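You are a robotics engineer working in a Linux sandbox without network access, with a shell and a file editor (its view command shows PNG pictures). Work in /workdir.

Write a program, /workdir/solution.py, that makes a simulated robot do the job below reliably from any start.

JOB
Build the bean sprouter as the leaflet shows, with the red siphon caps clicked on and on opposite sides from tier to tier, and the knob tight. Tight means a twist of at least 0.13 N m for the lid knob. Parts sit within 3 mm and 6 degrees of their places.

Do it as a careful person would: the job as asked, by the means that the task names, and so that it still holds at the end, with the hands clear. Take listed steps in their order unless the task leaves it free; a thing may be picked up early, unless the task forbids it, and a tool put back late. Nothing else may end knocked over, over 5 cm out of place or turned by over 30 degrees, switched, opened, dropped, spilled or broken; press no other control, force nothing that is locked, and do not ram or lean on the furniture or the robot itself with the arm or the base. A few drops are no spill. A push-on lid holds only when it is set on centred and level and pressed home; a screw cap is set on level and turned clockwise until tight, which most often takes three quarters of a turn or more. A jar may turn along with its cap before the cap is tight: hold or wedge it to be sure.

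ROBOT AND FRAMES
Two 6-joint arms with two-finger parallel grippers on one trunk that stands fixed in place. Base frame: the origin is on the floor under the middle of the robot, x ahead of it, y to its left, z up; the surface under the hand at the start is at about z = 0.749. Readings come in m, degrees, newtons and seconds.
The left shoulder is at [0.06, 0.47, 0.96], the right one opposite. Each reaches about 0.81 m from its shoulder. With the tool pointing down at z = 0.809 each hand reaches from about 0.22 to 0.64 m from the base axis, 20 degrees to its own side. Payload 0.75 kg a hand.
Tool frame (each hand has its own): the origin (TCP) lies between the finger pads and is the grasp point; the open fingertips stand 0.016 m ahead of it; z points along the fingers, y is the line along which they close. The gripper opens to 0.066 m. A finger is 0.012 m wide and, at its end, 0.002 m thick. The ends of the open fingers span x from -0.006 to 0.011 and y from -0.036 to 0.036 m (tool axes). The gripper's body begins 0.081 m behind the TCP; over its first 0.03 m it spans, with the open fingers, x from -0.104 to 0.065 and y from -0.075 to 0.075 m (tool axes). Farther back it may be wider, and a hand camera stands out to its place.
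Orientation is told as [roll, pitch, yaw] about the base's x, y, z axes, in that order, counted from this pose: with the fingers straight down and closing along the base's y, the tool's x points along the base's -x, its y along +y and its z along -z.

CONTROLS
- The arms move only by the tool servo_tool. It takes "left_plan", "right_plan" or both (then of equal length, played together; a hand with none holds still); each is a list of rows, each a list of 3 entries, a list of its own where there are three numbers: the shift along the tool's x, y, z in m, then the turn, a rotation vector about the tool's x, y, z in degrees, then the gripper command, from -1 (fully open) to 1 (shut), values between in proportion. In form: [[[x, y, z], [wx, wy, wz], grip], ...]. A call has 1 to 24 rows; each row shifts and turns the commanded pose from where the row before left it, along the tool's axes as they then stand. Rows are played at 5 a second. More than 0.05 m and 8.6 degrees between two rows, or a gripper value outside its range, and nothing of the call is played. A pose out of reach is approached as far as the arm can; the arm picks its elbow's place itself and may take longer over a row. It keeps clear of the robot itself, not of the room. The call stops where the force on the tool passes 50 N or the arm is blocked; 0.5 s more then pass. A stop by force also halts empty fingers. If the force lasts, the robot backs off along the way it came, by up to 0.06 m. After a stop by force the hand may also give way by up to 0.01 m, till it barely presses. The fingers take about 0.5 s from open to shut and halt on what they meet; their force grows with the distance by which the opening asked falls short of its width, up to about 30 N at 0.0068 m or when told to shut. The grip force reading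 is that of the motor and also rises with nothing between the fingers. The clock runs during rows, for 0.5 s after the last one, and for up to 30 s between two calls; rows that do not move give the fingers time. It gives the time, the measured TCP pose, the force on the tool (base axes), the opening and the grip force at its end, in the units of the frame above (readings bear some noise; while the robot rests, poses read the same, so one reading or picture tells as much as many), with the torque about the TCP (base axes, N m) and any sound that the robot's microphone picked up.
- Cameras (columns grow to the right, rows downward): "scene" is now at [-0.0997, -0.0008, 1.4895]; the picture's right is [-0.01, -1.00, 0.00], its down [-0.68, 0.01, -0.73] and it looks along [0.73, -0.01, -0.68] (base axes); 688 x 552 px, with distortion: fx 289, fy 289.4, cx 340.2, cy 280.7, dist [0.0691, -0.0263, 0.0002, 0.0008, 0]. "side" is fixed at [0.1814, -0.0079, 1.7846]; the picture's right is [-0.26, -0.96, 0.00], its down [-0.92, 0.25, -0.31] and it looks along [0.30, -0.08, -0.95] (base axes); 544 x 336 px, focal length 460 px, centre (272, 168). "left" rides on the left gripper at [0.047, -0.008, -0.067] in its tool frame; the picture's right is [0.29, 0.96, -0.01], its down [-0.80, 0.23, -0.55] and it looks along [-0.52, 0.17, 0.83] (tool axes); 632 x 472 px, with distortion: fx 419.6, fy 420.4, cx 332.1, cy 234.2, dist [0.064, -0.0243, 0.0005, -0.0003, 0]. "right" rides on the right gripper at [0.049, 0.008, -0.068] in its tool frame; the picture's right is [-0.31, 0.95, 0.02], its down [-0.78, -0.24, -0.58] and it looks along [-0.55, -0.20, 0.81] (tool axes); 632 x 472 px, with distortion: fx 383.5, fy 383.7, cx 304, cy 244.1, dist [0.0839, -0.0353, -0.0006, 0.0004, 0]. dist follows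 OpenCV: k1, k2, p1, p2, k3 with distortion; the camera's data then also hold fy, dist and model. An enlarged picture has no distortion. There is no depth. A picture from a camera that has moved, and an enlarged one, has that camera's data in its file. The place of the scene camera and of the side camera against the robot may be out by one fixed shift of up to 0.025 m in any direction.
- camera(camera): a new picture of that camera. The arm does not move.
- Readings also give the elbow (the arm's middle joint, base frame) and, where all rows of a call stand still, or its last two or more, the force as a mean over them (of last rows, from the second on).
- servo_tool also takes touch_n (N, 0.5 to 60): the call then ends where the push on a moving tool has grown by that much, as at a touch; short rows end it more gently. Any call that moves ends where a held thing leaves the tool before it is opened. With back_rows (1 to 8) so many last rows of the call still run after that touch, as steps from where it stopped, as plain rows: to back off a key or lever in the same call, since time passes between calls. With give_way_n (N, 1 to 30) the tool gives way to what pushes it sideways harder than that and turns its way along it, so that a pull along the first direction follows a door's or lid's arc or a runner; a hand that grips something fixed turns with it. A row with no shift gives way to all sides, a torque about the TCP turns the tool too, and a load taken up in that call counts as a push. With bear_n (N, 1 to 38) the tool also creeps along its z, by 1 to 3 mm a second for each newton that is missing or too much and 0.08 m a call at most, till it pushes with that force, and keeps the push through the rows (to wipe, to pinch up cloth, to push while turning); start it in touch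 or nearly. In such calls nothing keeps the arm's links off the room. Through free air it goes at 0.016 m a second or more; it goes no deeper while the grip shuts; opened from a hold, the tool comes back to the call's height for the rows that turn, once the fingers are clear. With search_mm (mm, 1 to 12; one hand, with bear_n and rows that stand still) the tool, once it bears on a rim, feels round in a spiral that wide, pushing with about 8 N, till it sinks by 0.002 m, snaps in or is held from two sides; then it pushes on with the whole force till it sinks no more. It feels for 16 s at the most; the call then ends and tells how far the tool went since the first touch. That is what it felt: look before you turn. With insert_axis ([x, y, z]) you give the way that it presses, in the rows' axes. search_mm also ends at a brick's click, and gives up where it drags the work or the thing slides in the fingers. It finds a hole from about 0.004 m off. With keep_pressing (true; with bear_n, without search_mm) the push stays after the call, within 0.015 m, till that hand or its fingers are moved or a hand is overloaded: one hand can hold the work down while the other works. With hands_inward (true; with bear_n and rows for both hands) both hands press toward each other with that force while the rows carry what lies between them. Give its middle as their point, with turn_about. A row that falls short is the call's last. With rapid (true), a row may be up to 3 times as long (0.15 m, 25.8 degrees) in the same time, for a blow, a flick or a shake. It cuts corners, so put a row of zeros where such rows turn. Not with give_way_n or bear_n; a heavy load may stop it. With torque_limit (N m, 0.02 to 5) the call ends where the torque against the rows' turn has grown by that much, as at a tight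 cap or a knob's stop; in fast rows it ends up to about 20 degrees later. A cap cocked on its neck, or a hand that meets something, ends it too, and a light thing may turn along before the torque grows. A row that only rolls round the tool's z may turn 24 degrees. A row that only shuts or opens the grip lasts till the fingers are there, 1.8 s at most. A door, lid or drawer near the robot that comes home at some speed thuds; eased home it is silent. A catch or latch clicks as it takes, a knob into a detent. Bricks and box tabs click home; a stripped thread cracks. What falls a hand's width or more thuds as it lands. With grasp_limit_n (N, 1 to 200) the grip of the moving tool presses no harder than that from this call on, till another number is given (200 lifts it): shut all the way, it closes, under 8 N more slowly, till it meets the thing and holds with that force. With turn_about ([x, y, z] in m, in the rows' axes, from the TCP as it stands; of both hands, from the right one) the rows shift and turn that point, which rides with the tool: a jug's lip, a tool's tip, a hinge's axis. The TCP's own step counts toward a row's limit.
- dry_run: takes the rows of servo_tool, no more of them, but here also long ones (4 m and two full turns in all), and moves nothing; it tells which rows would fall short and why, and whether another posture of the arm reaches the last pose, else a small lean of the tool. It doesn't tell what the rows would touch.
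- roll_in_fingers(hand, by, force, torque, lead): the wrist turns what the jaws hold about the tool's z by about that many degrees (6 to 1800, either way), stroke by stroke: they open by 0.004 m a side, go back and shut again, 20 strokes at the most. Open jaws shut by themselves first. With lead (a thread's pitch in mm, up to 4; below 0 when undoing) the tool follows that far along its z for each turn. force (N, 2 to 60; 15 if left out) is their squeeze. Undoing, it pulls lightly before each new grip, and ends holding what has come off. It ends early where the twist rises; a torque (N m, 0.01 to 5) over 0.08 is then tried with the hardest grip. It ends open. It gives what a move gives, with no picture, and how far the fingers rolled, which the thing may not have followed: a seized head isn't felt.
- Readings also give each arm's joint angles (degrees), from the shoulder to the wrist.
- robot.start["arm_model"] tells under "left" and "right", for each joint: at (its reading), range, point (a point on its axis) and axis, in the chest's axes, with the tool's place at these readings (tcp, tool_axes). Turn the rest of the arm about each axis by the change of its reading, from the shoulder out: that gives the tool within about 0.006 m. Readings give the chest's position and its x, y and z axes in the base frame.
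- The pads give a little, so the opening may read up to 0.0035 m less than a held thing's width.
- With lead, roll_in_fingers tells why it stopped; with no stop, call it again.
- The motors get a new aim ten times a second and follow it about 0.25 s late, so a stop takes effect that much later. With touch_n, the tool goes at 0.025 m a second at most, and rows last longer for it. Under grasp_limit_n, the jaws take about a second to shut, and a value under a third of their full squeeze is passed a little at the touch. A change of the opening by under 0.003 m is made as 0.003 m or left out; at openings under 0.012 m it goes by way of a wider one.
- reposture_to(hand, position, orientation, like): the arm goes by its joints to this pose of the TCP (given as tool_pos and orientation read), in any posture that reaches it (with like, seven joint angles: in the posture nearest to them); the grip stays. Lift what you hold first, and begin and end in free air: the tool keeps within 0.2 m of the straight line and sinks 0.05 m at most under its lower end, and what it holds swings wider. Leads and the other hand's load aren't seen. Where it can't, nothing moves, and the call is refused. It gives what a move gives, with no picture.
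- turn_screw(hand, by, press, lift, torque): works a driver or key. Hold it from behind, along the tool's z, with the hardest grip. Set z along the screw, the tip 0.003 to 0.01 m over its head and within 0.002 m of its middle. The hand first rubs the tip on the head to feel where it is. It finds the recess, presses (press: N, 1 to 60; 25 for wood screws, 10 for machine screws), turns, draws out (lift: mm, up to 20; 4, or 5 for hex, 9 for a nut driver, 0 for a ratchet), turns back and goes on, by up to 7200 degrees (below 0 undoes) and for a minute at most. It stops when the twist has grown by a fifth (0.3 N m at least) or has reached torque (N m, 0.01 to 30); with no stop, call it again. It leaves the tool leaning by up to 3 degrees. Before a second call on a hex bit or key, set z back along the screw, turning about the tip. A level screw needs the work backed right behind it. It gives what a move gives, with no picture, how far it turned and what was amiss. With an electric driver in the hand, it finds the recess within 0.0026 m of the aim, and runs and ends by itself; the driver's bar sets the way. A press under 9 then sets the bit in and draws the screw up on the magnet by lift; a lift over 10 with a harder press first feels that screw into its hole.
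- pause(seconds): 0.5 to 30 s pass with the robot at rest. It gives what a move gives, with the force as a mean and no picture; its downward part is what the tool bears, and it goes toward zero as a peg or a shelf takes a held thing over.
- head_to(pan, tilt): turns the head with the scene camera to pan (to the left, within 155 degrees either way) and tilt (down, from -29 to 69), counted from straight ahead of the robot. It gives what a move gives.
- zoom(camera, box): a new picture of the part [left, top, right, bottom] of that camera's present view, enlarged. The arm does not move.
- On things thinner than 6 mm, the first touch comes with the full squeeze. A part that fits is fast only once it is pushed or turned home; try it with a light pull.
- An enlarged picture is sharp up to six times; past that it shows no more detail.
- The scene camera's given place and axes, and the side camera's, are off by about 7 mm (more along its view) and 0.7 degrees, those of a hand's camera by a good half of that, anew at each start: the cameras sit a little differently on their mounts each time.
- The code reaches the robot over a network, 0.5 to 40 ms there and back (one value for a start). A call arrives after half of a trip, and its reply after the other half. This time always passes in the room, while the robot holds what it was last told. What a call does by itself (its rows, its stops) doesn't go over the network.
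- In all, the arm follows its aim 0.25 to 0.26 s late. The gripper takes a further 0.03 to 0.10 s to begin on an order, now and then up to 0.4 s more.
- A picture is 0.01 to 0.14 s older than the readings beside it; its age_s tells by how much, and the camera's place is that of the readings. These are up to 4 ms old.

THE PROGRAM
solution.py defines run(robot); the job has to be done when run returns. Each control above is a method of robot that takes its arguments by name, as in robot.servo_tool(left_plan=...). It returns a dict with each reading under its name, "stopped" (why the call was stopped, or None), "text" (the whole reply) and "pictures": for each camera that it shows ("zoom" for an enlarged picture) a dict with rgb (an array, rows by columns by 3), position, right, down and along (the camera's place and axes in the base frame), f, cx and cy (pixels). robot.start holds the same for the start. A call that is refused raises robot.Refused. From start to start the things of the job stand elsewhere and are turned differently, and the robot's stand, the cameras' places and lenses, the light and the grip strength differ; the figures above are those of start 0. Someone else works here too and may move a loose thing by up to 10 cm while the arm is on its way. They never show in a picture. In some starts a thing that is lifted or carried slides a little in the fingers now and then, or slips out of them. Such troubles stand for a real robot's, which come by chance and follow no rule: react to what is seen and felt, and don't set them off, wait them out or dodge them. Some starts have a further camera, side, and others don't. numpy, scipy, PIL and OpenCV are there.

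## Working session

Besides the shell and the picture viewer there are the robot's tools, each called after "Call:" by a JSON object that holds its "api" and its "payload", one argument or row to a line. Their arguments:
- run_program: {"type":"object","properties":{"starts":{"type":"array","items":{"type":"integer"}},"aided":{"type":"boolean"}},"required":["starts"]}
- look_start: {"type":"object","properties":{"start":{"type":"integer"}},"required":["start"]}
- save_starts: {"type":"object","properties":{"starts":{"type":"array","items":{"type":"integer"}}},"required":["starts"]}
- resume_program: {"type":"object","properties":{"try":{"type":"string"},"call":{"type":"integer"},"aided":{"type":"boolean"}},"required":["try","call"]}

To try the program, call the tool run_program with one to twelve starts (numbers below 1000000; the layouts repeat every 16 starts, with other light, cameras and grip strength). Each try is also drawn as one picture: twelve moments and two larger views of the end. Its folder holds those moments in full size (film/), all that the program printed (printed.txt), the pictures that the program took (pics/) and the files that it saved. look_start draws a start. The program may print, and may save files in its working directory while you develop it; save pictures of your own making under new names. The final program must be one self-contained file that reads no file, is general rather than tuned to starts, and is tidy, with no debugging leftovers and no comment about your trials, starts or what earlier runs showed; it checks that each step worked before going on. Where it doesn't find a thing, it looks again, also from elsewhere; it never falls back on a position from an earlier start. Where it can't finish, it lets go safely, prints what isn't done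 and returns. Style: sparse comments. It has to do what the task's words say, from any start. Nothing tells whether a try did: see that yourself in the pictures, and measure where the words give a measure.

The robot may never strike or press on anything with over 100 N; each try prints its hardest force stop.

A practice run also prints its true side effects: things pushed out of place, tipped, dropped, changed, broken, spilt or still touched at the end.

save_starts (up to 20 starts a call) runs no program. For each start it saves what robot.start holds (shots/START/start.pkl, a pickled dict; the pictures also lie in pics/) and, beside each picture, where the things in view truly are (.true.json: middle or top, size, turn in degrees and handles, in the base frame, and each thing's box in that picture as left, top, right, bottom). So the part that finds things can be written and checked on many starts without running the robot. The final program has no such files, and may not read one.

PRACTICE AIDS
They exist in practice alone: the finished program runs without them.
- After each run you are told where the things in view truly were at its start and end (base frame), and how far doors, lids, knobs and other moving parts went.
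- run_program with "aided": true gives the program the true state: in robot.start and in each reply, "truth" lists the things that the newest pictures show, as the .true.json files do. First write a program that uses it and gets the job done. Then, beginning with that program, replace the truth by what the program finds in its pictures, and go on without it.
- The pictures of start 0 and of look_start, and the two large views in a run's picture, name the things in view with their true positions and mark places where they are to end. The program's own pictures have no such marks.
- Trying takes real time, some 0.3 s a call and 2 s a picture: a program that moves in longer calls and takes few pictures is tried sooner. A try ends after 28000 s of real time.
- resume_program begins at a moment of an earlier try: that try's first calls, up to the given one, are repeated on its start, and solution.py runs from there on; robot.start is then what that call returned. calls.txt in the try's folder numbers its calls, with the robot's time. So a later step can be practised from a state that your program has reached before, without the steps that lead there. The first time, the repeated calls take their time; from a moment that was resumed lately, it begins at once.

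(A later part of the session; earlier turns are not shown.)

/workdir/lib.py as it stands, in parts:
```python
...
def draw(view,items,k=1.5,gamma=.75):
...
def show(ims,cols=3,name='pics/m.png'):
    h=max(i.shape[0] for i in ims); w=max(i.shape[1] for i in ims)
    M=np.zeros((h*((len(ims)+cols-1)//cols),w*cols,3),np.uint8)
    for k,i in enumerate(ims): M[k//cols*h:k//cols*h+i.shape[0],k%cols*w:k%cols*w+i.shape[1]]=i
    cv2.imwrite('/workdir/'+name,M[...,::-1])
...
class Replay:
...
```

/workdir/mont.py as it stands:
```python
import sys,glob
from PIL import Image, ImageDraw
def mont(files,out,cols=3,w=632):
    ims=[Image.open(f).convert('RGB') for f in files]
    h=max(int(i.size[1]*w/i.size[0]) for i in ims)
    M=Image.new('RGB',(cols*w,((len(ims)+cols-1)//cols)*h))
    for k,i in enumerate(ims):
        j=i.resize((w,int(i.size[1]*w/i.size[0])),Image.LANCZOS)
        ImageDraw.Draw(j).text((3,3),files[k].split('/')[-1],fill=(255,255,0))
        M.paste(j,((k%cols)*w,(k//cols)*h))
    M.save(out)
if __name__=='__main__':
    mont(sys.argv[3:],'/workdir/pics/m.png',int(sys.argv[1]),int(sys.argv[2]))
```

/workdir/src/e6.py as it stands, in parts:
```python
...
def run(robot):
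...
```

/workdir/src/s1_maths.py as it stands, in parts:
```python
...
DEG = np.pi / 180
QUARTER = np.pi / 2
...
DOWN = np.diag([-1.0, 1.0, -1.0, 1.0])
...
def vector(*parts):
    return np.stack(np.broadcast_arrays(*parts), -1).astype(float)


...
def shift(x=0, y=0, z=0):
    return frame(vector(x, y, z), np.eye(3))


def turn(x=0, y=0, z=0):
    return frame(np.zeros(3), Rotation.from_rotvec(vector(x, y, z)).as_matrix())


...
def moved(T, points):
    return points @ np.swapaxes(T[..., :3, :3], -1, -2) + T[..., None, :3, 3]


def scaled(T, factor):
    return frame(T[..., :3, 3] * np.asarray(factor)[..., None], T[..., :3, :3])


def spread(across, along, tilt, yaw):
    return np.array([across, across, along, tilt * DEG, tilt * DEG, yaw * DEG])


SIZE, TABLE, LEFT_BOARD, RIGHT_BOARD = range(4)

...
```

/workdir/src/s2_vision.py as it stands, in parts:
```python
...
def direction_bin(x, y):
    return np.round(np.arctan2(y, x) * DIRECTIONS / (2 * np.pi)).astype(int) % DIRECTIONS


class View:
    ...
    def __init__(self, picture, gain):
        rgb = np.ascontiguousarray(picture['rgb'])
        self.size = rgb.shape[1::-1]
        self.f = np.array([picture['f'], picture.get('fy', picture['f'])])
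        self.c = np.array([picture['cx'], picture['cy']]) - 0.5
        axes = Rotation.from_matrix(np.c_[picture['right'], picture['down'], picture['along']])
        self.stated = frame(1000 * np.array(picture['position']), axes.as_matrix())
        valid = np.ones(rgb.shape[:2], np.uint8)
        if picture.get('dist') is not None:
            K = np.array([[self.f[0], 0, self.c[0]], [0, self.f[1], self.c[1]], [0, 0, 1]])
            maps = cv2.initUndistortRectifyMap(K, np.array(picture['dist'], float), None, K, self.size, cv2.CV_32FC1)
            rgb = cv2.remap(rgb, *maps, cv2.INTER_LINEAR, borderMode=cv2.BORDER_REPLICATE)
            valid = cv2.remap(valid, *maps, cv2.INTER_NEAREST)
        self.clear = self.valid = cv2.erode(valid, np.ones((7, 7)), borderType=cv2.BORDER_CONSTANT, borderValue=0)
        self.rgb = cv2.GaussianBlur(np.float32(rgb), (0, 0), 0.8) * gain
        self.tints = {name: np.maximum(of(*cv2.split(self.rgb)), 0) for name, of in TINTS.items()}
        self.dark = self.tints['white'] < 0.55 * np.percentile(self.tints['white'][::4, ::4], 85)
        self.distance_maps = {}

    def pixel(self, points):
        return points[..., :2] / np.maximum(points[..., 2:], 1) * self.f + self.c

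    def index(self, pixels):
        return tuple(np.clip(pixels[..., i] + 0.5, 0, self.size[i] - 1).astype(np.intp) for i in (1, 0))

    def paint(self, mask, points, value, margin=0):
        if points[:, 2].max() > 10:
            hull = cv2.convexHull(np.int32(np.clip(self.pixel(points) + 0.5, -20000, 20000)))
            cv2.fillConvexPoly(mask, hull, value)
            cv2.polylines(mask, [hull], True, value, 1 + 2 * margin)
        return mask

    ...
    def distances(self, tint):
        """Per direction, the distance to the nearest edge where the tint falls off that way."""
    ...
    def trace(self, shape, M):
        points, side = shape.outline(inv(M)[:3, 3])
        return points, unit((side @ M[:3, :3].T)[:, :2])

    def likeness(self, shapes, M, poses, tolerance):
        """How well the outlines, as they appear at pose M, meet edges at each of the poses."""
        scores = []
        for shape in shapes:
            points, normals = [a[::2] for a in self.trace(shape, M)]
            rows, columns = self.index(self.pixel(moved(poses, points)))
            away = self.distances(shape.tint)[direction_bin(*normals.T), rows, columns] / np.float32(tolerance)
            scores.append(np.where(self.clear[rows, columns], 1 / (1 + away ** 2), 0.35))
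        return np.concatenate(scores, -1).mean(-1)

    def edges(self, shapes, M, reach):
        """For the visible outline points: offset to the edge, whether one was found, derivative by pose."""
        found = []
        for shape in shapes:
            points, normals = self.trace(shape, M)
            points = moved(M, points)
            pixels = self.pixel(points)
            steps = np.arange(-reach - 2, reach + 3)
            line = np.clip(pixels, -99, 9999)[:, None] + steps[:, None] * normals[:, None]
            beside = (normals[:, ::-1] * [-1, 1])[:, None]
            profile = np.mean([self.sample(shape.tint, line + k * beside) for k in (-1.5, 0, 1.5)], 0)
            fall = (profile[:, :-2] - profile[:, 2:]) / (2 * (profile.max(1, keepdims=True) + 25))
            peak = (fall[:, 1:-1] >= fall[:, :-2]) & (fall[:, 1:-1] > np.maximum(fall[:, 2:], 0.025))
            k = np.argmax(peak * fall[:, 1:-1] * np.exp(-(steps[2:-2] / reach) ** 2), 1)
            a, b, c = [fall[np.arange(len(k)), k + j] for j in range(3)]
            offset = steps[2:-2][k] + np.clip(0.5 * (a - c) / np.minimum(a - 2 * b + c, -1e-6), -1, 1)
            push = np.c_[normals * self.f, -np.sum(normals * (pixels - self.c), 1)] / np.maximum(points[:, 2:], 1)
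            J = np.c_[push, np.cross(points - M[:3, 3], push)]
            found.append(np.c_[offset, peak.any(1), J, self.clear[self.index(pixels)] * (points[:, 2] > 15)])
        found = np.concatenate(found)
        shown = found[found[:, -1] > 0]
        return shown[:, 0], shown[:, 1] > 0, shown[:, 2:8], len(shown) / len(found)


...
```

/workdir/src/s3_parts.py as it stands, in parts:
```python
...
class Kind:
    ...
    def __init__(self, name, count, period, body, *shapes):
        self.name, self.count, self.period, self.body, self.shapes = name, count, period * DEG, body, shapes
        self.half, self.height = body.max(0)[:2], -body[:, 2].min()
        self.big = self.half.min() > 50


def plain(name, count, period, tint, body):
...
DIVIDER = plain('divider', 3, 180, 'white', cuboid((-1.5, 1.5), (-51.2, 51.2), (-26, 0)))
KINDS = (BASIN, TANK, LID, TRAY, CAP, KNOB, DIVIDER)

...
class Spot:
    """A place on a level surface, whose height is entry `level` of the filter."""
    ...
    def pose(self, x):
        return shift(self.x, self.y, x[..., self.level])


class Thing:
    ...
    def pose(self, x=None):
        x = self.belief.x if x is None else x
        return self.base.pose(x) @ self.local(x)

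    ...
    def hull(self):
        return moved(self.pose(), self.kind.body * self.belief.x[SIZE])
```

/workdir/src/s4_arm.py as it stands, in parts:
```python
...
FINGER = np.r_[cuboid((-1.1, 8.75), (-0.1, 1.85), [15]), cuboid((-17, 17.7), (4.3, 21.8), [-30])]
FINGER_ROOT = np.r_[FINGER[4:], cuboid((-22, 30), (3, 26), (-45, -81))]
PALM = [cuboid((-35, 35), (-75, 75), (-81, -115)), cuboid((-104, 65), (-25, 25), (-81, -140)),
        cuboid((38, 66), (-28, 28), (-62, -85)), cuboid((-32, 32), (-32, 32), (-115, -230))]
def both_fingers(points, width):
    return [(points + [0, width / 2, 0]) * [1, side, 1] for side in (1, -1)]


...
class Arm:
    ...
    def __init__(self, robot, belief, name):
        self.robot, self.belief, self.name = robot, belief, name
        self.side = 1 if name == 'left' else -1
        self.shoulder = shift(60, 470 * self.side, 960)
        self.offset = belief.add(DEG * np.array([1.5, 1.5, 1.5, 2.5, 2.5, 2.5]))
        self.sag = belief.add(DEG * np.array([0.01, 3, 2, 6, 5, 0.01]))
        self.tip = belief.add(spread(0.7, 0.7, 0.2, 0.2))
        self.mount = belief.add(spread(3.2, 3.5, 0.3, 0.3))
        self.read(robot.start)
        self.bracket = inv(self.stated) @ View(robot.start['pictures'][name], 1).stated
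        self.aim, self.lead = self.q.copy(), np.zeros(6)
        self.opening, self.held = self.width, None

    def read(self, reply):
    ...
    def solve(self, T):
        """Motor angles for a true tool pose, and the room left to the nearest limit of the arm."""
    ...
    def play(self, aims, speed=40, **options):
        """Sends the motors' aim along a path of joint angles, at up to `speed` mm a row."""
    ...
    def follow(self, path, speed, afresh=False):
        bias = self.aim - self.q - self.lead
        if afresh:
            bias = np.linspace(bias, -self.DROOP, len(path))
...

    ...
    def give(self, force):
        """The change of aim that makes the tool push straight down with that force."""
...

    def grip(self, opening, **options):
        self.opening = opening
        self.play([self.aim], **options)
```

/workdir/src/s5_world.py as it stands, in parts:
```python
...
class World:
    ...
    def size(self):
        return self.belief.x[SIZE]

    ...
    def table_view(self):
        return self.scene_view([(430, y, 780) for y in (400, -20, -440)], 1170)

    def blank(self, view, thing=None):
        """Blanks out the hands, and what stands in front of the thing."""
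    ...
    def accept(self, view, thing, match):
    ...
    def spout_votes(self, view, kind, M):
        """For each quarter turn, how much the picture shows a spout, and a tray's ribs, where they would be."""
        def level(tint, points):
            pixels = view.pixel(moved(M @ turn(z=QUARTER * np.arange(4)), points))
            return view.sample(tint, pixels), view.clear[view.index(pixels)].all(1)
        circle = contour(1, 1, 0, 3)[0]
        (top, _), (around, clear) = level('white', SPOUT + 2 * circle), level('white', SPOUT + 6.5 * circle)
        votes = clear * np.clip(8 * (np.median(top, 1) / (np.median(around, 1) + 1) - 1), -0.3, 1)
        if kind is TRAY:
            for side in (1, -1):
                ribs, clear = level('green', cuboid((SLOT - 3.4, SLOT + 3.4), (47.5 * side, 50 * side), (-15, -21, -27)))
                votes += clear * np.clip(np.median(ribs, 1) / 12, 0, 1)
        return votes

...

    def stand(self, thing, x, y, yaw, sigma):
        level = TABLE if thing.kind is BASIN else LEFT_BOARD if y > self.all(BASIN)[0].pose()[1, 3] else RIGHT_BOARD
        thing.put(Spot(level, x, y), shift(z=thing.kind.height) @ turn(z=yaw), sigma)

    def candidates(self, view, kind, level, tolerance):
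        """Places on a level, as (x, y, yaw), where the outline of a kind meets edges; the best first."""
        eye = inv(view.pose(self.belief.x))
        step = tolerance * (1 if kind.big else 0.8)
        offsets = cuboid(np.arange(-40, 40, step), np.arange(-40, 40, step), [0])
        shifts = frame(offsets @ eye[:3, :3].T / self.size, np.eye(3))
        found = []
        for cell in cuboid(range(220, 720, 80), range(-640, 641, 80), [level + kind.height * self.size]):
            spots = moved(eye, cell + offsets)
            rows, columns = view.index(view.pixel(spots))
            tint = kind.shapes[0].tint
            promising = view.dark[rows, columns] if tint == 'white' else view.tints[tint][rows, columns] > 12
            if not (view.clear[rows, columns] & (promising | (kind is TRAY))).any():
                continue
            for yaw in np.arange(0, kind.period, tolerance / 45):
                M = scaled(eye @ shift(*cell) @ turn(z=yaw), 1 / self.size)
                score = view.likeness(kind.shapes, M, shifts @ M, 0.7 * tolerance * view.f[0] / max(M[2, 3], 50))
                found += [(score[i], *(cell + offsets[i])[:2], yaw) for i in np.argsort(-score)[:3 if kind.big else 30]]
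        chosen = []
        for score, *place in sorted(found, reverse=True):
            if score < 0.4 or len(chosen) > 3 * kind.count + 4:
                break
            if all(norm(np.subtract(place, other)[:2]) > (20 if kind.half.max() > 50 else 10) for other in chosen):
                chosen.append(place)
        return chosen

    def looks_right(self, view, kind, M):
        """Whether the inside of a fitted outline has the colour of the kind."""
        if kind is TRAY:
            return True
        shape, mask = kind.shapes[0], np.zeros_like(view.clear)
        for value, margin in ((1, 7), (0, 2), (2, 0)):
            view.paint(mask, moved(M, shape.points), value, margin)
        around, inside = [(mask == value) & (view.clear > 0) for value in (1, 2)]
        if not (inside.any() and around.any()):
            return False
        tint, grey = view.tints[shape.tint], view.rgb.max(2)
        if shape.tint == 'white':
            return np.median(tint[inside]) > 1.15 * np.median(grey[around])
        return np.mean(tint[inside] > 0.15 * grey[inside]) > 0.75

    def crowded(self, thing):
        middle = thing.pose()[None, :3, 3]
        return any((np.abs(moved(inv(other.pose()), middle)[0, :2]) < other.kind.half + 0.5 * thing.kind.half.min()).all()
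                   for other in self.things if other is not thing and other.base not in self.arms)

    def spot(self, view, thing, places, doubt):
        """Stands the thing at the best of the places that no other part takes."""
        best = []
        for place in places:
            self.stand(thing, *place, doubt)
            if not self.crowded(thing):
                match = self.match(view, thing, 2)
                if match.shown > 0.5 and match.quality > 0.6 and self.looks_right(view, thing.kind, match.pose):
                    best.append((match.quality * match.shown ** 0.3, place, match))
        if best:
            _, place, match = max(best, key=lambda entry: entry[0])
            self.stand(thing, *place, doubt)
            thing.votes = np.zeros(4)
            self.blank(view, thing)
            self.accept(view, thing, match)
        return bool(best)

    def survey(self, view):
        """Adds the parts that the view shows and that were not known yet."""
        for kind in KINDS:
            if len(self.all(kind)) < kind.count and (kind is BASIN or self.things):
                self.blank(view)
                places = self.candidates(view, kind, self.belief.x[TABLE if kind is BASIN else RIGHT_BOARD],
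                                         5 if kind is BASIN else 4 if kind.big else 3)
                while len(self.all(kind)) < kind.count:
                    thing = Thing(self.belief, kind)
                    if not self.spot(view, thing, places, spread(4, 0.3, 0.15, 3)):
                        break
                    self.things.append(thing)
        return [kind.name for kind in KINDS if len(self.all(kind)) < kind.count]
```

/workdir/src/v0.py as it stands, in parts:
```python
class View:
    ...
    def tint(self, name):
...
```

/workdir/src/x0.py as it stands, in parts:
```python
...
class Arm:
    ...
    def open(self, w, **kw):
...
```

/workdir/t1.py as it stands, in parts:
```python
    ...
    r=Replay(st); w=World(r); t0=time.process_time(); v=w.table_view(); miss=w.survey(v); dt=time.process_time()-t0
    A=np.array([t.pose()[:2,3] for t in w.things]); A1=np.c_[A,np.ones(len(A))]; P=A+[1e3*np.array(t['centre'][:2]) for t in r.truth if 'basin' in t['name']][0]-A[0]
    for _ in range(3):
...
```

View /workdir/pics/m.png

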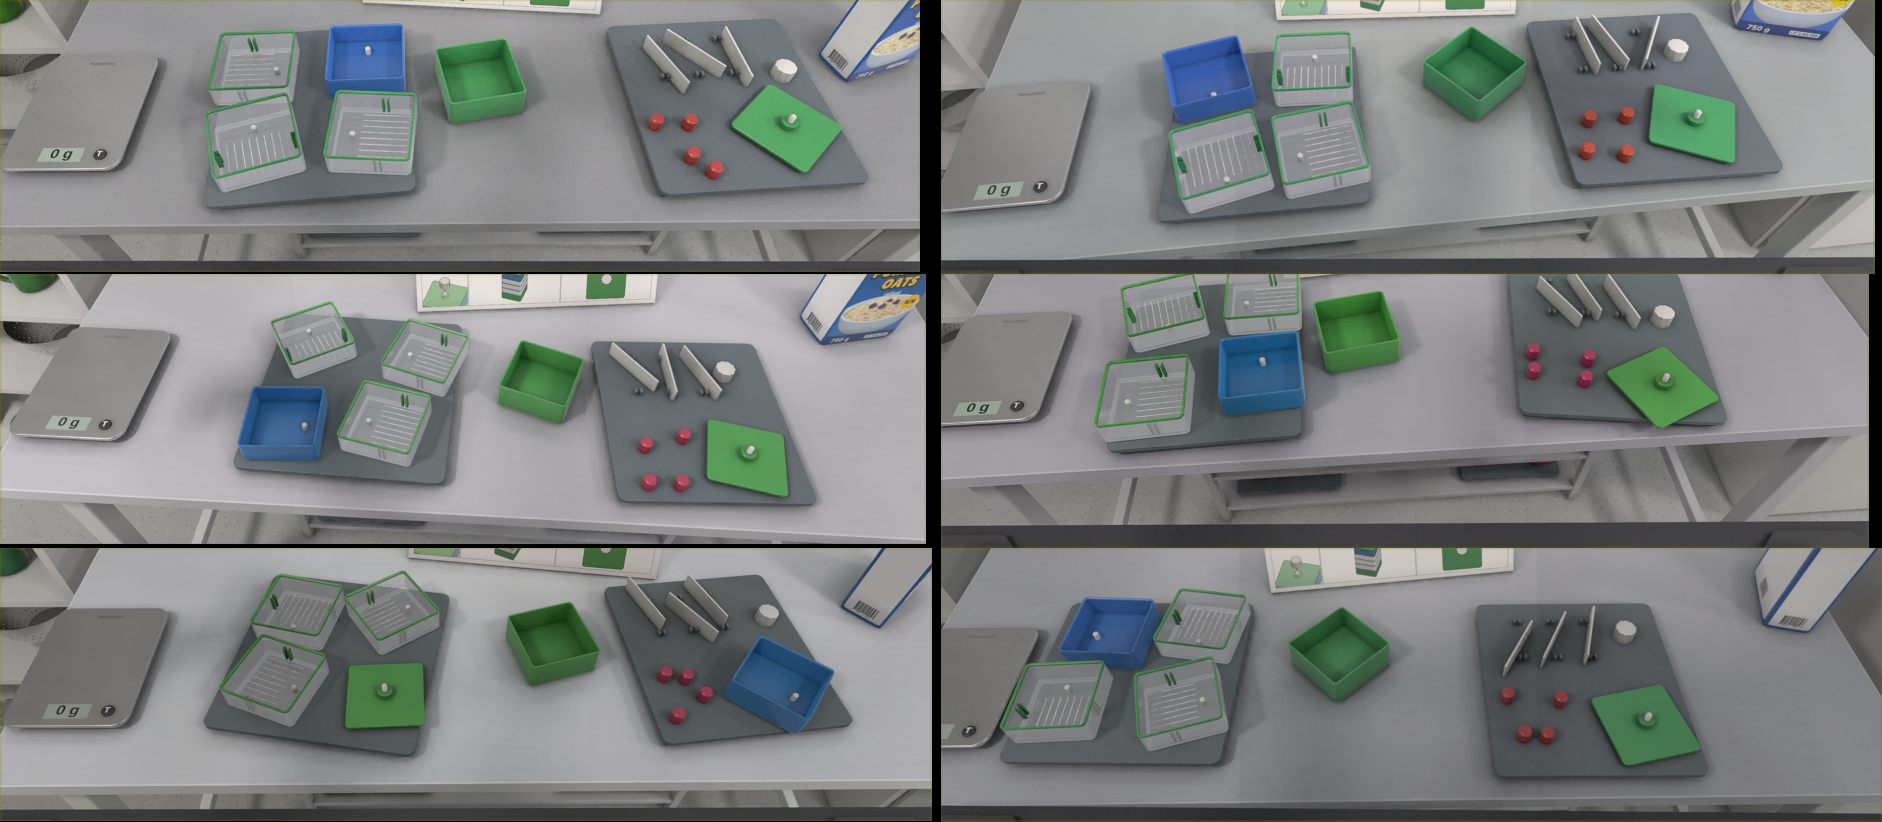

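```bash
cd /workdir && export OMP_NUM_THREADS=1 OPENBLAS_NUM_THREADS=1; python3 - <<'E'
import re
def sub(f,*pairs):
    s=open(f).read()
    for a,b in zip(pairs[::2],pairs[1::2]):
        assert a in s,a
        s=s.replace(a,b)
    open(f,'w').write(s)
open('ed.py','w').write('''def sub(f,*pairs):
    import glob; f=glob.glob('/workdir/src/'+f+'*')[0]; s=open(f).read()
    for a,b in zip(pairs[::2],pairs[1::2]):
        assert a in s,a
        s=s.replace(a,b)
    open(f,'w').write(s)
def between(f,a,b,new):
    import glob; f=glob.glob('/workdir/src/'+f+'*')[0]; s=open(f).read()
    i=s.index(a); j=s.index(b,i+1) if b else len(s); open(f,'w').write(s[:i]+new+s[j:])
''')
exec(open('ed.py').read())
sub('s1','SIZE, TABLE, LEFT_BOARD, RIGHT_BOARD','SIZE, TABLE, TRAY_BOARD, FITTINGS_BOARD')
sub('s3','KINDS = (BASIN, TANK, LID, TRAY,','KINDS = (TRAY, TANK, LID, BASIN,',"        self.big = self.half.min() > 50\n","        self.big = self.half.min() > 50\n        self.level = TABLE if name == 'basin' else TRAY_BOARD if self.big else FITTINGS_BOARD\n")
between('s5','    def stand(','    def candidates','''    def stand(self, thing, x, y, yaw, sigma):
        thing.put(Spot(thing.kind.level, x, y), shift(z=thing.kind.height) @ turn(z=yaw), sigma)

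''')
sub('s5',' and (kind is BASIN or self.things)','','self.belief.x[TABLE if kind is BASIN else RIGHT_BOARD]','self.belief.x[kind.level]','5 if kind is BASIN else 4 if kind.big else 3','6 if kind is TRAY else 5 if kind.big else 3.5','spread(4, 0.3, 0.15, 3)','spread(4, 1 if kind.big else 0.3, 0.15, 3)',
'''        if kind is TRAY:
            return True
''','',"shape.points), value","shape.points.reshape(-1, 3)), value","        return np.mean(tint[inside] > 0.15 * grey[inside]) > 0.75","        return (np.mean(tint[inside] > 0.15 * grey[inside]) > 0.6) != (kind is TRAY)")
E
cat > t2.py <<'E'
exec(open('lib.py').read())
om=World.match
def match(self,view,thing,tries=3):
    m=om(self,view,thing,tries); print('  ',thing.kind.name,thing.pose()[:2,3].round(),f'q{m.quality:.2f} s{m.shown:.2f} z{m.surprise:.1f}',self.looks_right(view,thing.kind,m.pose)) if m.quality>.45 else 0; return m
World.match=match
import cProfile,pstats
r=Replay(int(sys.argv[1])); w=World(r); v=w.table_view(); cProfile.run('print(w.survey(v))','/tmp/prof'); pstats.Stats('/tmp/prof').sort_stats('tottime').print_stats(8)
E
python3 t2.py 21 | cut -c1-150
```

```text
   seed tray [364. 236.] q1.00 s1.00 z1.9 True
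   seed tray [382. 100.] q1.00 s1.00 z1.6 True
   seed tray [524. 126.] q0.93 s0.56 z1.5 True
   seed tray [ 524. -122.] q0.51 s1.00 z1.1 False
   seed tray [486. 126.] q1.00 s0.55 z4.4 True
   seed tray [376. 126.] q1.00 s1.00 z2.3 True
   seed tray [ 412. -422.] q0.49 s1.00 z1.0 False
   seed tray [420. 112.] q1.00 s1.00 z4.1 True
   seed tray [382. 100.] q1.00 s1.00 z0.3 True
   seed tray [524. 126.] q1.00 s0.50 z2.1 True
   seed tray [376. 126.] q1.00 s1.00 z4.2 True
   seed tray [524. 126.] q1.00 s0.49 z2.4 True
   water tank [515. 280.] q1.00 s1.00 z0.8 True
   water tank [ 685. -670.] q0.89 s0.37 z2.2 False
   water tank [ 690. -645.] q0.89 s0.37 z0.6 False
   lid [ 445. -445.] q0.97 s1.00 z0.7 True
   lid [ 565. -130.] q0.74 s1.00 z2.6 True
   lid [565. 130.] q0.92 s0.41 z1.0 False
   lid [525. 125.] q0.48 s0.49 z1.0 False
   lid [565. 105.] q0.92 s0.41 z5.2 False
   basin [ 545. -130.] q1.00 s1.00 z0.5 True
   basin [545. 125.] q0.47 s0.59 z2.8 False
   basin [575. 120.] q0.83 s0.46 z6.3 False
   siphon cap [ 390. -277.] q1.00 s1.00 z0.5 True
   siphon cap [ 456. -349.] q1.00 s1.00 z0.7 True
   siphon cap [ 448. -293.] q1.00 s1.00 z0.7 True
   siphon cap [ 385. -332.] q1.00 s1.00 z0.7 True
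   siphon cap [ 399. -340.] q1.00 s1.00 z3.1 True
   siphon cap [ 402. -284.] q1.00 s1.00 z2.6 True
   siphon cap [ 448. -343.] q1.00 s1.00 z1.8 True
   siphon cap [ 470. -357.] q1.00 s1.00 z3.4 True
   siphon cap [ 462. -298.] q1.00 s1.00 z3.0 True
   siphon cap [ 716. -680.] q0.53 s0.34 z1.0 True
   siphon cap [ 382. -272.] q1.00 s1.00 z2.1 True
   siphon cap [ 456. -349.] q1.00 s1.00 z0.7 True
   siphon cap [ 448. -293.] q1.00 s1.00 z0.7 True
   siphon cap [ 385. -332.] q1.00 s1.00 z0.7 True
   siphon cap [ 399. -340.] q1.00 s1.00 z3.2 True
   siphon cap [ 448. -343.] q1.00 s1.00 z1.9 True
   siphon cap [ 470. -357.] q1.00 s1.00 z3.5 True
   siphon cap [ 462. -298.] q1.00 s1.00 z3.1 True
   siphon cap [ 716. -680.] q0.53 s0.34 z1.1 True
   siphon cap [ 448. -293.] q1.00 s1.00 z0.7 True
   siphon cap [ 385. -332.] q1.00 s1.00 z0.7 True
   siphon cap [ 399. -340.] q1.00 s1.00 z3.2 True
   siphon cap [ 462. -298.] q1.00 s1.00 z3.1 True
   siphon cap [ 716. -680.] q0.50 s0.34 z1.1 True
   siphon cap [ 385. -332.] q1.00 s1.00 z0.7 True
   siphon cap [ 399. -340.] q1.00 s1.00 z3.3 True
   siphon cap [ 716. -680.] q0.50 s0.34 z1.1 True
   lid knob [ 594. -464.] q0.94 s1.00 z0.4 True
   divider [ 600. -315.] q0.91 s1.00 z0.5 True
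   divider [ 277. -509.] q0.55 s1.00 z0.6 True
   divider [ 608. -354.] q0.89 s1.00 z0.8 False
   divider [ 605. -423.] q0.93 s1.00 z0.7 True
   divider [487. 116.] q0.53 s1.00 z0.3 True
   divider [ 263. -489.] q0.55 s1.00 z1.1 True
   divider [ 291. -527.] q0.49 s1.00 z0.9 True
   divider [ 625. -432.] q0.92 s1.00 z3.6 True
   divider [399. 162.] q0.76 s1.00 z0.9 False
   divider [ 600. -315.] q0.91 s1.00 z0.5 True
   divider [ 277. -509.] q0.55 s1.00 z0.6 True
   divider [ 608. -354.] q0.89 s1.00 z0.8 False
   divider [487. 116.] q0.53 s1.00 z0.3 True
   divider [ 263. -489.] q0.55 s1.00 z1.1 True
   divider [ 291. -527.] q0.47 s1.00 z0.4 True
   divider [399. 162.] q0.76 s1.00 z0.9 False
   divider [ 277. -509.] q0.55 s1.00 z0.6 True
   divider [ 608. -354.] q0.89 s1.00 z0.8 False
   divider [487. 116.] q0.53 s1.00 z0.3 True
   divider [ 263. -489.] q0.54 s1.00 z1.1 True
   divider [ 291. -527.] q0.48 s1.00 z0.4 True
['seed tray', 'divider']
Tue Jan  5 08:14:19 2027    /tmp/prof

         5492343 function calls (5485257 primitive calls) in 20.903 seconds

   Ordered by: internal time
   List reduced from 316 to 8 due to restriction <8>

   ncalls  tottime  percall  cumtime  percall filename:lineno(function)
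    12216    4.500    0.000    4.500    0.000 /workdir/src/s2_vision.py:103(pixel)
    74873    4.445    0.000    4.445    0.000 {method 'reduce' of 'numpy.ufunc' objects}
     6797    2.645    0.000   12.521    0.002 /workdir/src/s2_vision.py:144(likeness)
    15961    2.172    0.000    2.199    0.000 /workdir/src/s1_maths.py:50(moved)
     6940    0.442    0.000    1.718    0.000 /workdir/src/s2_vision.py:45(outline)
        7    0.430    0.061   10.271    1.467 /workdir/src/s5_world.py:113(candidates)
       48    0.265    0.006    0.265    0.006 {distanceTransform}
    28650    0.254    0.000    0.640    0.000 /workdir/src/s2_vision.py:107(<genexpr>)
```

```bash
cd /workdir && export OMP_NUM_THREADS=1 OPENBLAS_NUM_THREADS=1; python3 - <<'E'
exec(open('ed.py').read())
between('s2','    def likeness(','    def edges(','''    def likeness(self, shapes, M, poses, tolerance):
        """How well the outlines, as they appear at pose M, meet edges at each of the poses."""
        cameras = np.float32(np.moveaxis(self.K @ poses[:, :3], 1, 0), order='C')
        worth = np.float32(1 / (1 + (np.arange(256) / tolerance) ** 2))
        scores = []
        for shape in shapes:
            points, normals = [a[::2] for a in self.trace(shape, M)]
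            u, v, depth = cameras @ np.float32(np.c_[points, np.ones(len(points))].T)
            columns, rows = [np.int32(np.clip(a / np.maximum(depth, 1) + 0.5, 0, n - 1)) for a, n in zip((u, v), self.size)]
            at = rows * self.size[0] + columns
            away = self.distances(shape.tint).take(at + direction_bin(*normals.T) * self.clear.size)
            scores.append(np.where(self.clear.take(at), worth.take(away), np.float32(0.35)))
        return np.concatenate(scores, 1).mean(1)

''')
sub('s2','''            K = np.array([[self.f[0], 0, self.c[0]], [0, self.f[1], self.c[1]], [0, 0, 1]])
            maps = cv2.initUndistortRectifyMap(K, np.array(picture['dist'], float), None, K, self.size, cv2.CV_32FC1)
''','''            maps = cv2.initUndistortRectifyMap(self.K, np.float64(picture['dist']), None, self.K, self.size, cv2.CV_32FC1)
''','''        axes = Rotation''','''        self.K = np.array([[self.f[0], 0, self.c[0]], [0, self.f[1], self.c[1]], [0, 0, 1]])
        axes = Rotation''')
between('s5','        around, inside = [','    def crowded','''        around, inside = [(mask == value) & (view.clear > 0) for value in (1, 2)]
        if not (inside.any() and around.any()):
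            return False
        tint = view.tints[shape.tint][inside]
        if shape.tint == 'white':
            return np.percentile(tint, 85) > 1.45 * np.percentile(view.rgb[around].max(1), 30)
        return (np.mean(tint > 0.15 * view.rgb[inside].max(1)) > 0.6) != (kind is TRAY)

''')
between('s5','    def spot(','    def survey','''    def spot(self, view, thing, places, doubt):
        """Stands the thing at the first of the places where it shows and no other part is."""
        for place in places:
            self.stand(thing, *place, doubt)
            if not self.crowded(thing):
                match = self.match(view, thing, 2)
                if match.shown > 0.5 and match.quality > 0.78 and self.looks_right(view, thing.kind, match.pose):
                    thing.votes = np.zeros(4)
                    self.accept(view, thing, match)
                    if not self.crowded(thing):
                        return True
        return False

''')
sub('s5','        return chosen\n','        return iter(chosen)\n',"(430, y, 780) for y in (400, -20, -440)], 1170","(450, y, 780) for y in (440, -20, -480)], 1000")
s=open('lib.py').read()
s=s.replace("; s.i=0\n","; s.i=0\n        for h,y in(('left',.52),('right',-.52)): s.start[h+'_tool_pos']=[.27,y,1.05]\n")
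open('lib.py','w').write(s)
E
(python3 t1.py 17 18 19 20 21 23 > /tmp/a & python3 t1.py 24 25 26 27 29 31 >/tmp/b; wait; cat /tmp/a /tmp/b)
```

```text
Traceback (most recent call last):
  File "/workdir/t1.py", line 4, in <module>
    r=Replay(st); w=World(r); t0=time.process_time(); v=w.table_view(); miss=w.survey(v); dt=time.process_time()-t0
                                                                             ~~~~~~~~^^^
  File "/workdir/src/s5_world.py", line 175, in survey
    places = self.candidates(view, kind, self.belief.x[kind.level],
  File "/workdir/src/s5_world.py", line 129, in candidates
    score = view.likeness(kind.shapes, M, shifts @ M, 0.7 * tolerance * view.f[0] / max(M[2, 3], 50))
  File "/workdir/src/s2_vision.py", line 146, in likeness
    cameras = np.float32(np.moveaxis(self.K @ poses[:, :3], 1, 0), order='C')
TypeError: function takes at most 1 argument (2 given)
Traceback (most recent call last):
  File "/workdir/t1.py", line 4, in <module>
    r=Replay(st); w=World(r); t0=time.process_time(); v=w.table_view(); miss=w.survey(v); dt=time.process_time()-t0
                                                                             ~~~~~~~~^^^
  File "/workdir/src/s5_world.py", line 175, in survey
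    places = self.candidates(view, kind, self.belief.x[kind.level],
  File "/workdir/src/s5_world.py", line 129, in candidates
    score = view.likeness(kind.shapes, M, shifts @ M, 0.7 * tolerance * view.f[0] / max(M[2, 3], 50))
  File "/workdir/src/s2_vision.py", line 146, in likeness
    cameras = np.float32(np.moveaxis(self.K @ poses[:, :3], 1, 0), order='C')
TypeError: function takes at most 1 argument (2 given)
```

```bash
cd /workdir && sed -i '1i import os; os.environ["OMP_NUM_THREADS"]=os.environ["OPENBLAS_NUM_THREADS"]="1"' lib.py; python3 - <<'E'
exec(open('ed.py').read())
sub('s2',"np.float32(np.moveaxis(self.K @ poses[:, :3], 1, 0), order='C')","np.ascontiguousarray(np.moveaxis(self.K @ poses[:, :3], 1, 0), np.float32)")
sub('s3','(TRAY, TANK, LID, BASIN,','(TRAY, TANK, BASIN, LID,')
E
(python3 t1.py 17 18 19 20 21 23 > /tmp/a & python3 t1.py 24 25 26 27 29 31 >/tmp/b; wait; cat /tmp/a /tmp/b)
```

```text
17 4s [] s 0.962 0.936 pos 100.1 yaw 28.5 [1.   1.   1.   1.   1.   0.99 1.   1.   1.   1.   0.91 0.97 0.95 0.98] [1.92 2.51 1.64 1.14]
18 4s [] s 1.003 1.009 pos 106.3 yaw 87.7 [1.   1.   1.   1.   0.88 1.   1.   1.   1.   1.   0.96 0.94 0.96 0.9 ] [1.88 1.92 1.08 0.88]
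19 4s [] s 0.948 0.954 pos 30.0 yaw 16.7 [0.99 1.   1.   1.   0.98 1.   1.   1.   1.   1.   1.   0.93 0.89 0.98] [1.92 1.17 2.08 0.93]
20 4s [] s 1.074 1.054 pos 1.5 yaw 0.6 [1.   1.   1.   0.88 0.99 1.   1.   1.   1.   1.   1.   0.96 0.97 0.95] [1.16 2.39 0.9  1.01]
21 4s ['lid knob'] s 1.066 1.063 pos 46.8 yaw 0.7 [1.   1.   1.   1.   1.   0.98 1.   1.   1.   1.   0.91 0.89 0.93] [1.95 2.57 1.06 0.91]
23 4s [] s 0.941 0.945 pos 1.4 yaw 0.7 [1.   1.   0.99 1.   0.9  1.   1.   1.   1.   1.   1.   0.99 0.94 0.93] [0.73 1.14 2.   1.04]
24 4s [] s 1.065 1.036 pos 114.7 yaw 104.1 [1.   1.   1.   0.99 0.92 1.   1.   1.   1.   1.   1.   0.97 0.94 0.93] [0.35 1.16 0.41 0.95]
25 4s [] s 1.0 0.963 pos 1.3 yaw 0.5 [1.   1.   1.   1.   1.   1.   1.   1.   1.   1.   1.   0.95 0.91 0.88] [2.59 2.89 0.99 1.22]
26 4s [] s 0.974 0.945 pos 37.7 yaw 0.7 [1.   1.   1.   1.   1.   1.   1.   1.   1.   1.   1.   0.98 0.94 0.92] [1.23 1.29 2.3  0.98]
27 4s [] s 1.009 1.009 pos 0.8 yaw 1.1 [1.   1.   0.99 0.93 1.   1.   1.   1.   1.   1.   0.99 0.95 0.96 0.98] [2.2  0.12 1.97 1.14]
29 4s [] s 0.973 0.954 pos 101.3 yaw 103.9 [1.   1.   1.   1.   1.   1.   1.   1.   1.   1.   0.94 0.94 0.93 0.93] [1.49 1.73 0.73 0.98]
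31 4s [] s 0.96 0.927 pos 90.3 yaw 107.0 [1.   1.   1.   0.88 0.98 1.   1.   1.   1.   1.   0.99 0.97 0.96 0.93] [1.62 2.46 0.5  0.62]
```

```bash
cd /workdir && sed -i 's/\]\[0\]-A\[0\]/][0]-A[4]/' t1.py; (python3 t1.py 17 18 19 21 > /tmp/a & python3 t1.py 24 26 29 31 >/tmp/b; wait; cat /tmp/a /tmp/b | cut -c1-60); sed -i 's/ if m.quality>.45 else 0//' t2.py; python3 t2.py 21 | grep knob
```

```text
17 4s [] s 0.962 0.936 pos 0.7 yaw 0.6 [1.   1.   1.   1.   
18 4s [] s 1.003 1.009 pos 0.9 yaw 0.6 [1.   1.   1.   1.   
19 4s [] s 0.948 0.954 pos 0.9 yaw 0.6 [0.99 1.   1.   1.   
21 4s ['lid knob'] s 1.066 1.063 pos 1.8 yaw 0.7 [1.   1.   
24 4s [] s 1.065 1.036 pos 1.4 yaw 89.9 [1.   1.   1.   0.99
26 4s [] s 0.974 0.945 pos 1.9 yaw 0.7 [1.   1.   1.   1.   
29 4s [] s 0.973 0.954 pos 0.7 yaw 0.5 [1.   1.   1.   1.   
31 4s [] s 0.96 0.927 pos 0.8 yaw 0.7 [1.   1.   1.   0.88 0
   lid knob [313. 537.] q0.29 s1.00 z0.6 False
['lid knob']
```

```bash
cd /workdir && python3 - <<'E'
exec(open('ed.py').read())
sub('s2',"        self.dark = self.tints['white'] < 0.55 * np.percentile(self.tints['white'][::4, ::4], 85)\n","")
between('s5',"            spots = moved(eye, cell","            for yaw in",'''            at = view.index(view.pixel(moved(eye, cell + offsets)))
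            if not (view.clear[at] & ((view.tints[kind.shapes[0].tint][at] > 12) | (kind is TRAY))).any():
                continue
''')
sub('s4','''    def grip(self''','''    def lower(self, T, step, force, steer_to=0.0):
        """Sinks to T, or until it pushes with that force. Returns the height that is left."""
        idle, stalls, before = self.push, 0, np.inf
        for _ in range(70):
            height = self.pose()[2, 3] - T[2, 3]
            stalls = stalls + 1 if before - height < 0.25 * min(step, height) else 0
            if stalls == 0:
                self.relaxed = self.aim - self.q
            if height < 0.5 or self.push - idle > force or 3 * stalls > force + 12:
                break
            here, below = self.solve(shift(z=[height, height - np.clip(height, 1, step)]) @ T)[0]
            if stalls > 1:
                self.play([self.aim + self.give(3)])
            else:
                self.follow([self.q + below - here + 0.7 * (here - self.q) * (height > steer_to)], 40)
            before = height
        return height

    def ease(self):
        self.play([self.q + self.relaxed])

    def grip(self''','''        self.aim, self.lead = self.q.copy(), np.zeros(6)
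        self.opening''','''        self.aim, self.lead, self.relaxed = self.q.copy(), np.zeros(6), np.zeros(6)
        self.opening''')
E
cat > src/s6_plan.py <<'E'


# ---------------------------------------------------------------- choosing grasps

HOVER = 45


def hand_points(opening):
    def between(a, b, n):
        return np.linspace(a, b, n).reshape(-1, 3)
    edges = np.linspace(FINGER[:4], FINGER[4:], 8)
    finger = np.r_[between(edges[:, [0, 2]], edges[:, [1, 3]], 3), FINGER_ROOT]
    return np.concatenate(both_fingers(finger, opening) + [between(box[::2], box[::2][[1, 3, 0, 2]], 4) for box in PALM])


def opening_for(kind, size):
    return {CAP: 18 * size + 10, KNOB: 30 * size + 10, LID: 22 * size + 14}.get(kind, 13)


def grasps(kind, size):
    """Tool poses in the axes of a part, and how unwelcome each is."""
    if kind in (CAP, KNOB, LID):
        pinches = [(0, 0, 6 if kind is LID else -11, yaw) for yaw in np.arange(0, 360, 15) * DEG]
    elif kind is DIVIDER:
        pinches = [(0, y, -12, yaw) for y in (0, 14, -14, 28, -28) for yaw in (QUARTER, -QUARTER)]
    else:
        pinches = [(*turn(z=wall)[:2, :2] @ [53.7, along], -16, wall + flip) for wall in QUARTER * np.arange(4)
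                   for along in (0, 12, -12, 26, -26) for flip in (QUARTER, -QUARTER)]
        pinches = [p for p in pinches if kind is not TRAY or abs(p[0] - SLOT) > 20]
    leans = [0] if kind is KNOB else [0, 8, -8, 16, -16, 24, -24, 32, -32]
    x, y, z, yaw, lean = np.array([(*pinch, lean) for pinch in pinches for lean in leans]).T
    poses = shift(size * x, size * y, size * z) @ turn(z=yaw) @ DOWN @ turn(y=lean * DEG)
    off_centre = np.abs(x * np.cos(yaw) + y * np.sin(yaw))
    return poses @ shift(0 if kind is KNOB else -3, 0, -12), (lean / 12) ** 2 + (off_centre / 20) ** 2


def seats(kind, place):
    """All poses that look the same as `place`."""
    return place @ turn(z=np.arange(0, 360, {TRAY: 360, TANK: 360, DIVIDER: 180, LID: 90, BASIN: 90}.get(kind, 15)) * DEG)


def strain(arm, poses, rise):
    room = np.minimum(arm.solve(poses)[1], arm.solve(shift(z=rise) @ poses)[1])
    return np.where(room < 3, 1000 - room, 0) + (np.maximum(35 - room, 0) / 20) ** 2


def crowding(world, poses, opening, ignore):
    points, cost = moved(poses, hand_points(opening)), 0
    for thing in world.things:
        T = thing.pose()
        if thing not in ignore and norm(T[:2, 3] - poses[..., :2, 3], axis=-1).min() < 200:
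            local = moved(inv(T), points)
            half = thing.kind.half * world.size
            corner = min(half.min(), 15 if thing.kind is KNOB else 9)
            beside = norm(np.maximum(np.abs(local[..., :2]) - half + corner, 0), axis=-1) - corner
            room = np.maximum(beside, local[..., 2]) - np.where(hand_points(opening)[:, 2] < -35, 8, 0)
            cost = cost + (np.maximum(7 - room.min(-1), 0) / 1.5) ** 2
    return cost + np.zeros(poses.shape[:-2])


class Plan:
    """The best arm, grasp and seat for carrying a thing from `start` to one of `places`."""

    def __init__(self, world, thing, places, arms=None, start=None):
        start = thing.pose() @ thing.key() if start is None else start
        holds, unwelcome = grasps(thing.kind, world.size)
        unwelcome = unwelcome + crowding(world, start @ holds, opening_for(thing.kind, world.size), [thing])
        ends = (places[None] @ holds[:, None]).reshape(-1, 4, 4)
        self.cost = np.inf
        for arm in arms or world.arms:
            swing = arm.solve(ends)[0][:, 5].reshape(len(holds), -1) - arm.solve(start @ holds)[0][:, 5:]
            facing = (2 if thing.kind is CAP else 0.3) * (1 + ends[:, 0, 0])
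            cost = ((unwelcome + strain(arm, start @ holds, HOVER))[:, None] + 0.1 * np.abs(swing)
                    + (strain(arm, ends, HOVER) + facing).reshape(swing.shape))
            i, j = np.unravel_index(cost.argmin(), cost.shape)
            if cost[i, j] < self.cost:
                self.cost, self.arm, self.hold, self.seat = cost[i, j], arm, holds[i], j


def vantage(arm, point, distance, roll):
    """A pose that looks at the point, from as nearly above as the arm reaches."""
    outward = point - arm.shoulder[:3, 3]
    poses = (shift(*point) @ turn(z=np.arctan2(outward[1], outward[0])) @ turn(y=-DEG * np.arange(0, 50, 3))
             @ shift(z=distance) @ turn(z=roll * DEG) @ DOWN)
    room = arm.solve(poses)[1]
    return poses[np.argmax(np.minimum(room, 15))]


def building_site(world, view):
    """A pose for the basin on bare table, where both arms can work on the stack."""
    basin, (left, right) = world.all(BASIN)[0], world.arms
    eye = inv(view.pose(world.belief.x))
    grid = vector(*np.meshgrid(np.arange(150, 700, 2), np.arange(-450, 350, 2), indexing='ij'), world.belief.x[TABLE])
    at = view.index(view.pixel(moved(eye, grid)))
    brightness = np.log(cv2.medianBlur(view.tints['white'][at], 5) + 5)
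    under, around = [view.paint(np.zeros_like(view.valid), moved(eye, basin.hull()), 1, margin)[at] > 0 for margin in (12, 45)]
    even = cv2.morphologyEx(brightness, cv2.MORPH_GRADIENT, np.ones((3, 3))) < 0.12
    bare = under | even & (brightness > np.median(brightness[around & ~under]) - 0.3) & (view.valid[at] > 0)
    others = [thing for thing in world.things if thing is not basin]
    front = min(thing.hull()[:, 0].min() for thing in others) - 15
    bare &= grid[..., 0] > front
    patches = cv2.connectedComponents(np.uint8(bare), connectivity=4)[1]
    room = 2 * cv2.distanceTransform(np.uint8(patches == np.median(patches[under])), cv2.DIST_C, 3) - 55 * world.size

    def away(T):
        return norm(grid[..., :2] - T[:2, 3], axis=-1)
    cost = np.maximum(8 - room, 0) ** 2
    cost += (np.maximum(away(right.shoulder) - 490, 0) / 15) ** 2 + (np.maximum(away(left.shoulder) - 480, 0) / 30) ** 2
    for thing in others:
        cost += (np.maximum((190 if thing.kind.big else 160) - away(thing.pose()), 0) / 15) ** 2
    return grid.reshape(-1, 3)[cost.argmin()]
E
cat > t3.py <<'E'
exec(open('lib.py').read())
ims=[]
for st in [int(a) for a in sys.argv[2:]]:
    r=Replay(st); w=World(r); v=w.table_view(); miss=w.survey(v); t0=time.process_time()
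    site=building_site(w,v); s=w.size; B=shift(*site)@shift(z=48*s)
    print(st,miss,site.round(),[round(norm(site[:2]-a.shoulder[:2,3])) for a in w.arms],'basin',Plan(w,w.all(BASIN)[0],seats(BASIN,B)).cost.round(1),'lid',Plan(w,w.all(LID)[0],seats(LID,shift(z=148*s)@B)).cost.round(1),
      'knob',Plan(w,w.all(KNOB)[0],seats(KNOB,shift(z=180*s)@B)).cost.round(1),'div',[int(Plan(w,t,seats(DIVIDER,shift(z=100*s)@B)).cost) for t in w.all(DIVIDER)],'cap',[int(Plan(w,t,seats(CAP,shift(28,0,130*s)@B)).cost) for t in w.all(CAP)])
    print('    ',[[int(Plan(w,t,(shift(z=(108 if t.kind is TRAY else 144)*s)@B@turn(z=k*QUARTER))[None]).cost) for k in range(4)] for t in w.all(TRAY)+w.all(TANK)],round(time.process_time()-t0,1))
    w.blank(v); ims.append(draw(v,[(BASIN.shapes,scaled(inv(v.pose(w.belief.x))@B,1/s))],.5))
show(ims,2,sys.argv[1])
E
(python3 t3.py pics/a.png 17 18 19 20 21 23 > /tmp/a & python3 t3.py pics/b.png 24 25 26 27 29 31 >/tmp/b; wait; cat /tmp/a /tmp/b); python3 mont.py 1 1800 pics/a.png pics/b.png
```

```text
17 [] [346. -82. 749.] [622, 482] basin 0.0 lid 0.1 knob 0.0 div [0, 0, 0] cap [0, 0, 0, 0]
     [[2, 2, 2, 2], [2, 2, 3, 2], [2, 1066, 6, 2], [9, 1065, 8, 5]] 0.9
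18 [] [292. -18. 748.] [540, 508] basin 0.0 lid 0.1 knob 0.3 div [0, 0, 0] cap [0, 0, 0, 0]
     [[0, 0, 0, 0], [0, 0, 0, 0], [0, 0, 0, 0], [0, 0, 0, 0]] 0.9
19 [] [304. -24. 748.] [551, 508] basin 0.0 lid 0.1 knob 0.1 div [0, 0, 0] cap [0, 0, 0, 0]
     [[0, 0, 0, 0], [0, 0, 0, 0], [0, 0, 0, 0], [0, 0, 0, 0]] 0.9
20 [] [362. -64. 745.] [613, 506] basin 0.5 lid 0.2 knob 0.5 div [0, 0, 0] cap [0, 0, 0, 0]
     [[2, 1, 1, 1], [1, 1, 1, 1], [2, 1, 2, 1], [2, 6, 1057, 3]] 0.9
21 [] [362. -66. 749.] [615, 504] basin 0.1 lid 0.2 knob 0.5 div [0, 0, 0] cap [0, 0, 0, 0]
     [[2, 4, 1037, 2], [2, 1, 1, 1], [2, 2, 1, 1], [3, 2, 2, 2]] 0.9
23 [] [310. -72. 749.] [597, 470] basin 0.0 lid 0.0 knob 0.0 div [0, 0, 0] cap [0, 0, 0, 0]
     [[1, 0, 6, 7], [1, 0, 1, 0], [1, 0, 3, 0], [1, 1, 1, 1]] 0.9
24 [] [432. -70. 749.] [656, 546] basin 2.6 lid 1.5 knob 1021.9 div [1, 0, 1] cap [1, 1, 1, 1]
     [[1035, 5, 4, 5], [5, 4, 4, 5], [4, 1044, 1134, 8], [5, 5, 1014, 5]] 1.0
25 [] [372. -72. 747.] [625, 506] basin 0.1 lid 4.8 knob 0.1 div [0, 0, 0] cap [0, 0, 0, 0]
     [[2, 2, 2, 2], [6, 2, 2, 3], [3, 1055, 7, 2], [0, 0, 0, 0]] 0.9
26 [] [304.  20. 748.] [512, 547] basin 0.0 lid 0.1 knob 1012.0 div [0, 0, 0] cap [1, 1, 1, 1]
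     [[0, 0, 0, 0], [0, 0, 0, 0], [0, 0, 0, 0], [0, 0, 0, 0]] 0.9
27 [] [324. -18. 747.] [555, 523] basin 0.1 lid 0.5 knob 1.4 div [0, 0, 0] cap [0, 0, 0, 0]
     [[0, 0, 0, 0], [0, 0, 0, 0], [0, 0, 1, 0], [1, 0, 0, 0]] 0.9
29 [] [304. -24. 747.] [551, 508] basin 0.3 lid 1.1 knob 0.1 div [0, 0, 0] cap [0, 0, 0, 0]
     [[0, 0, 0, 0], [0, 0, 0, 0], [0, 0, 0, 0], [0, 0, 0, 0]] 0.9
31 [] [360. -22. 748.] [576, 539] basin 0.1 lid 0.6 knob 1001.3 div [0, 0, 0] cap [0, 0, 0, 0]
     [[0, 0, 0, 0], [0, 0, 0, 0], [0, 0, 0, 0], [1018, 0, 0, 0]] 0.9
```

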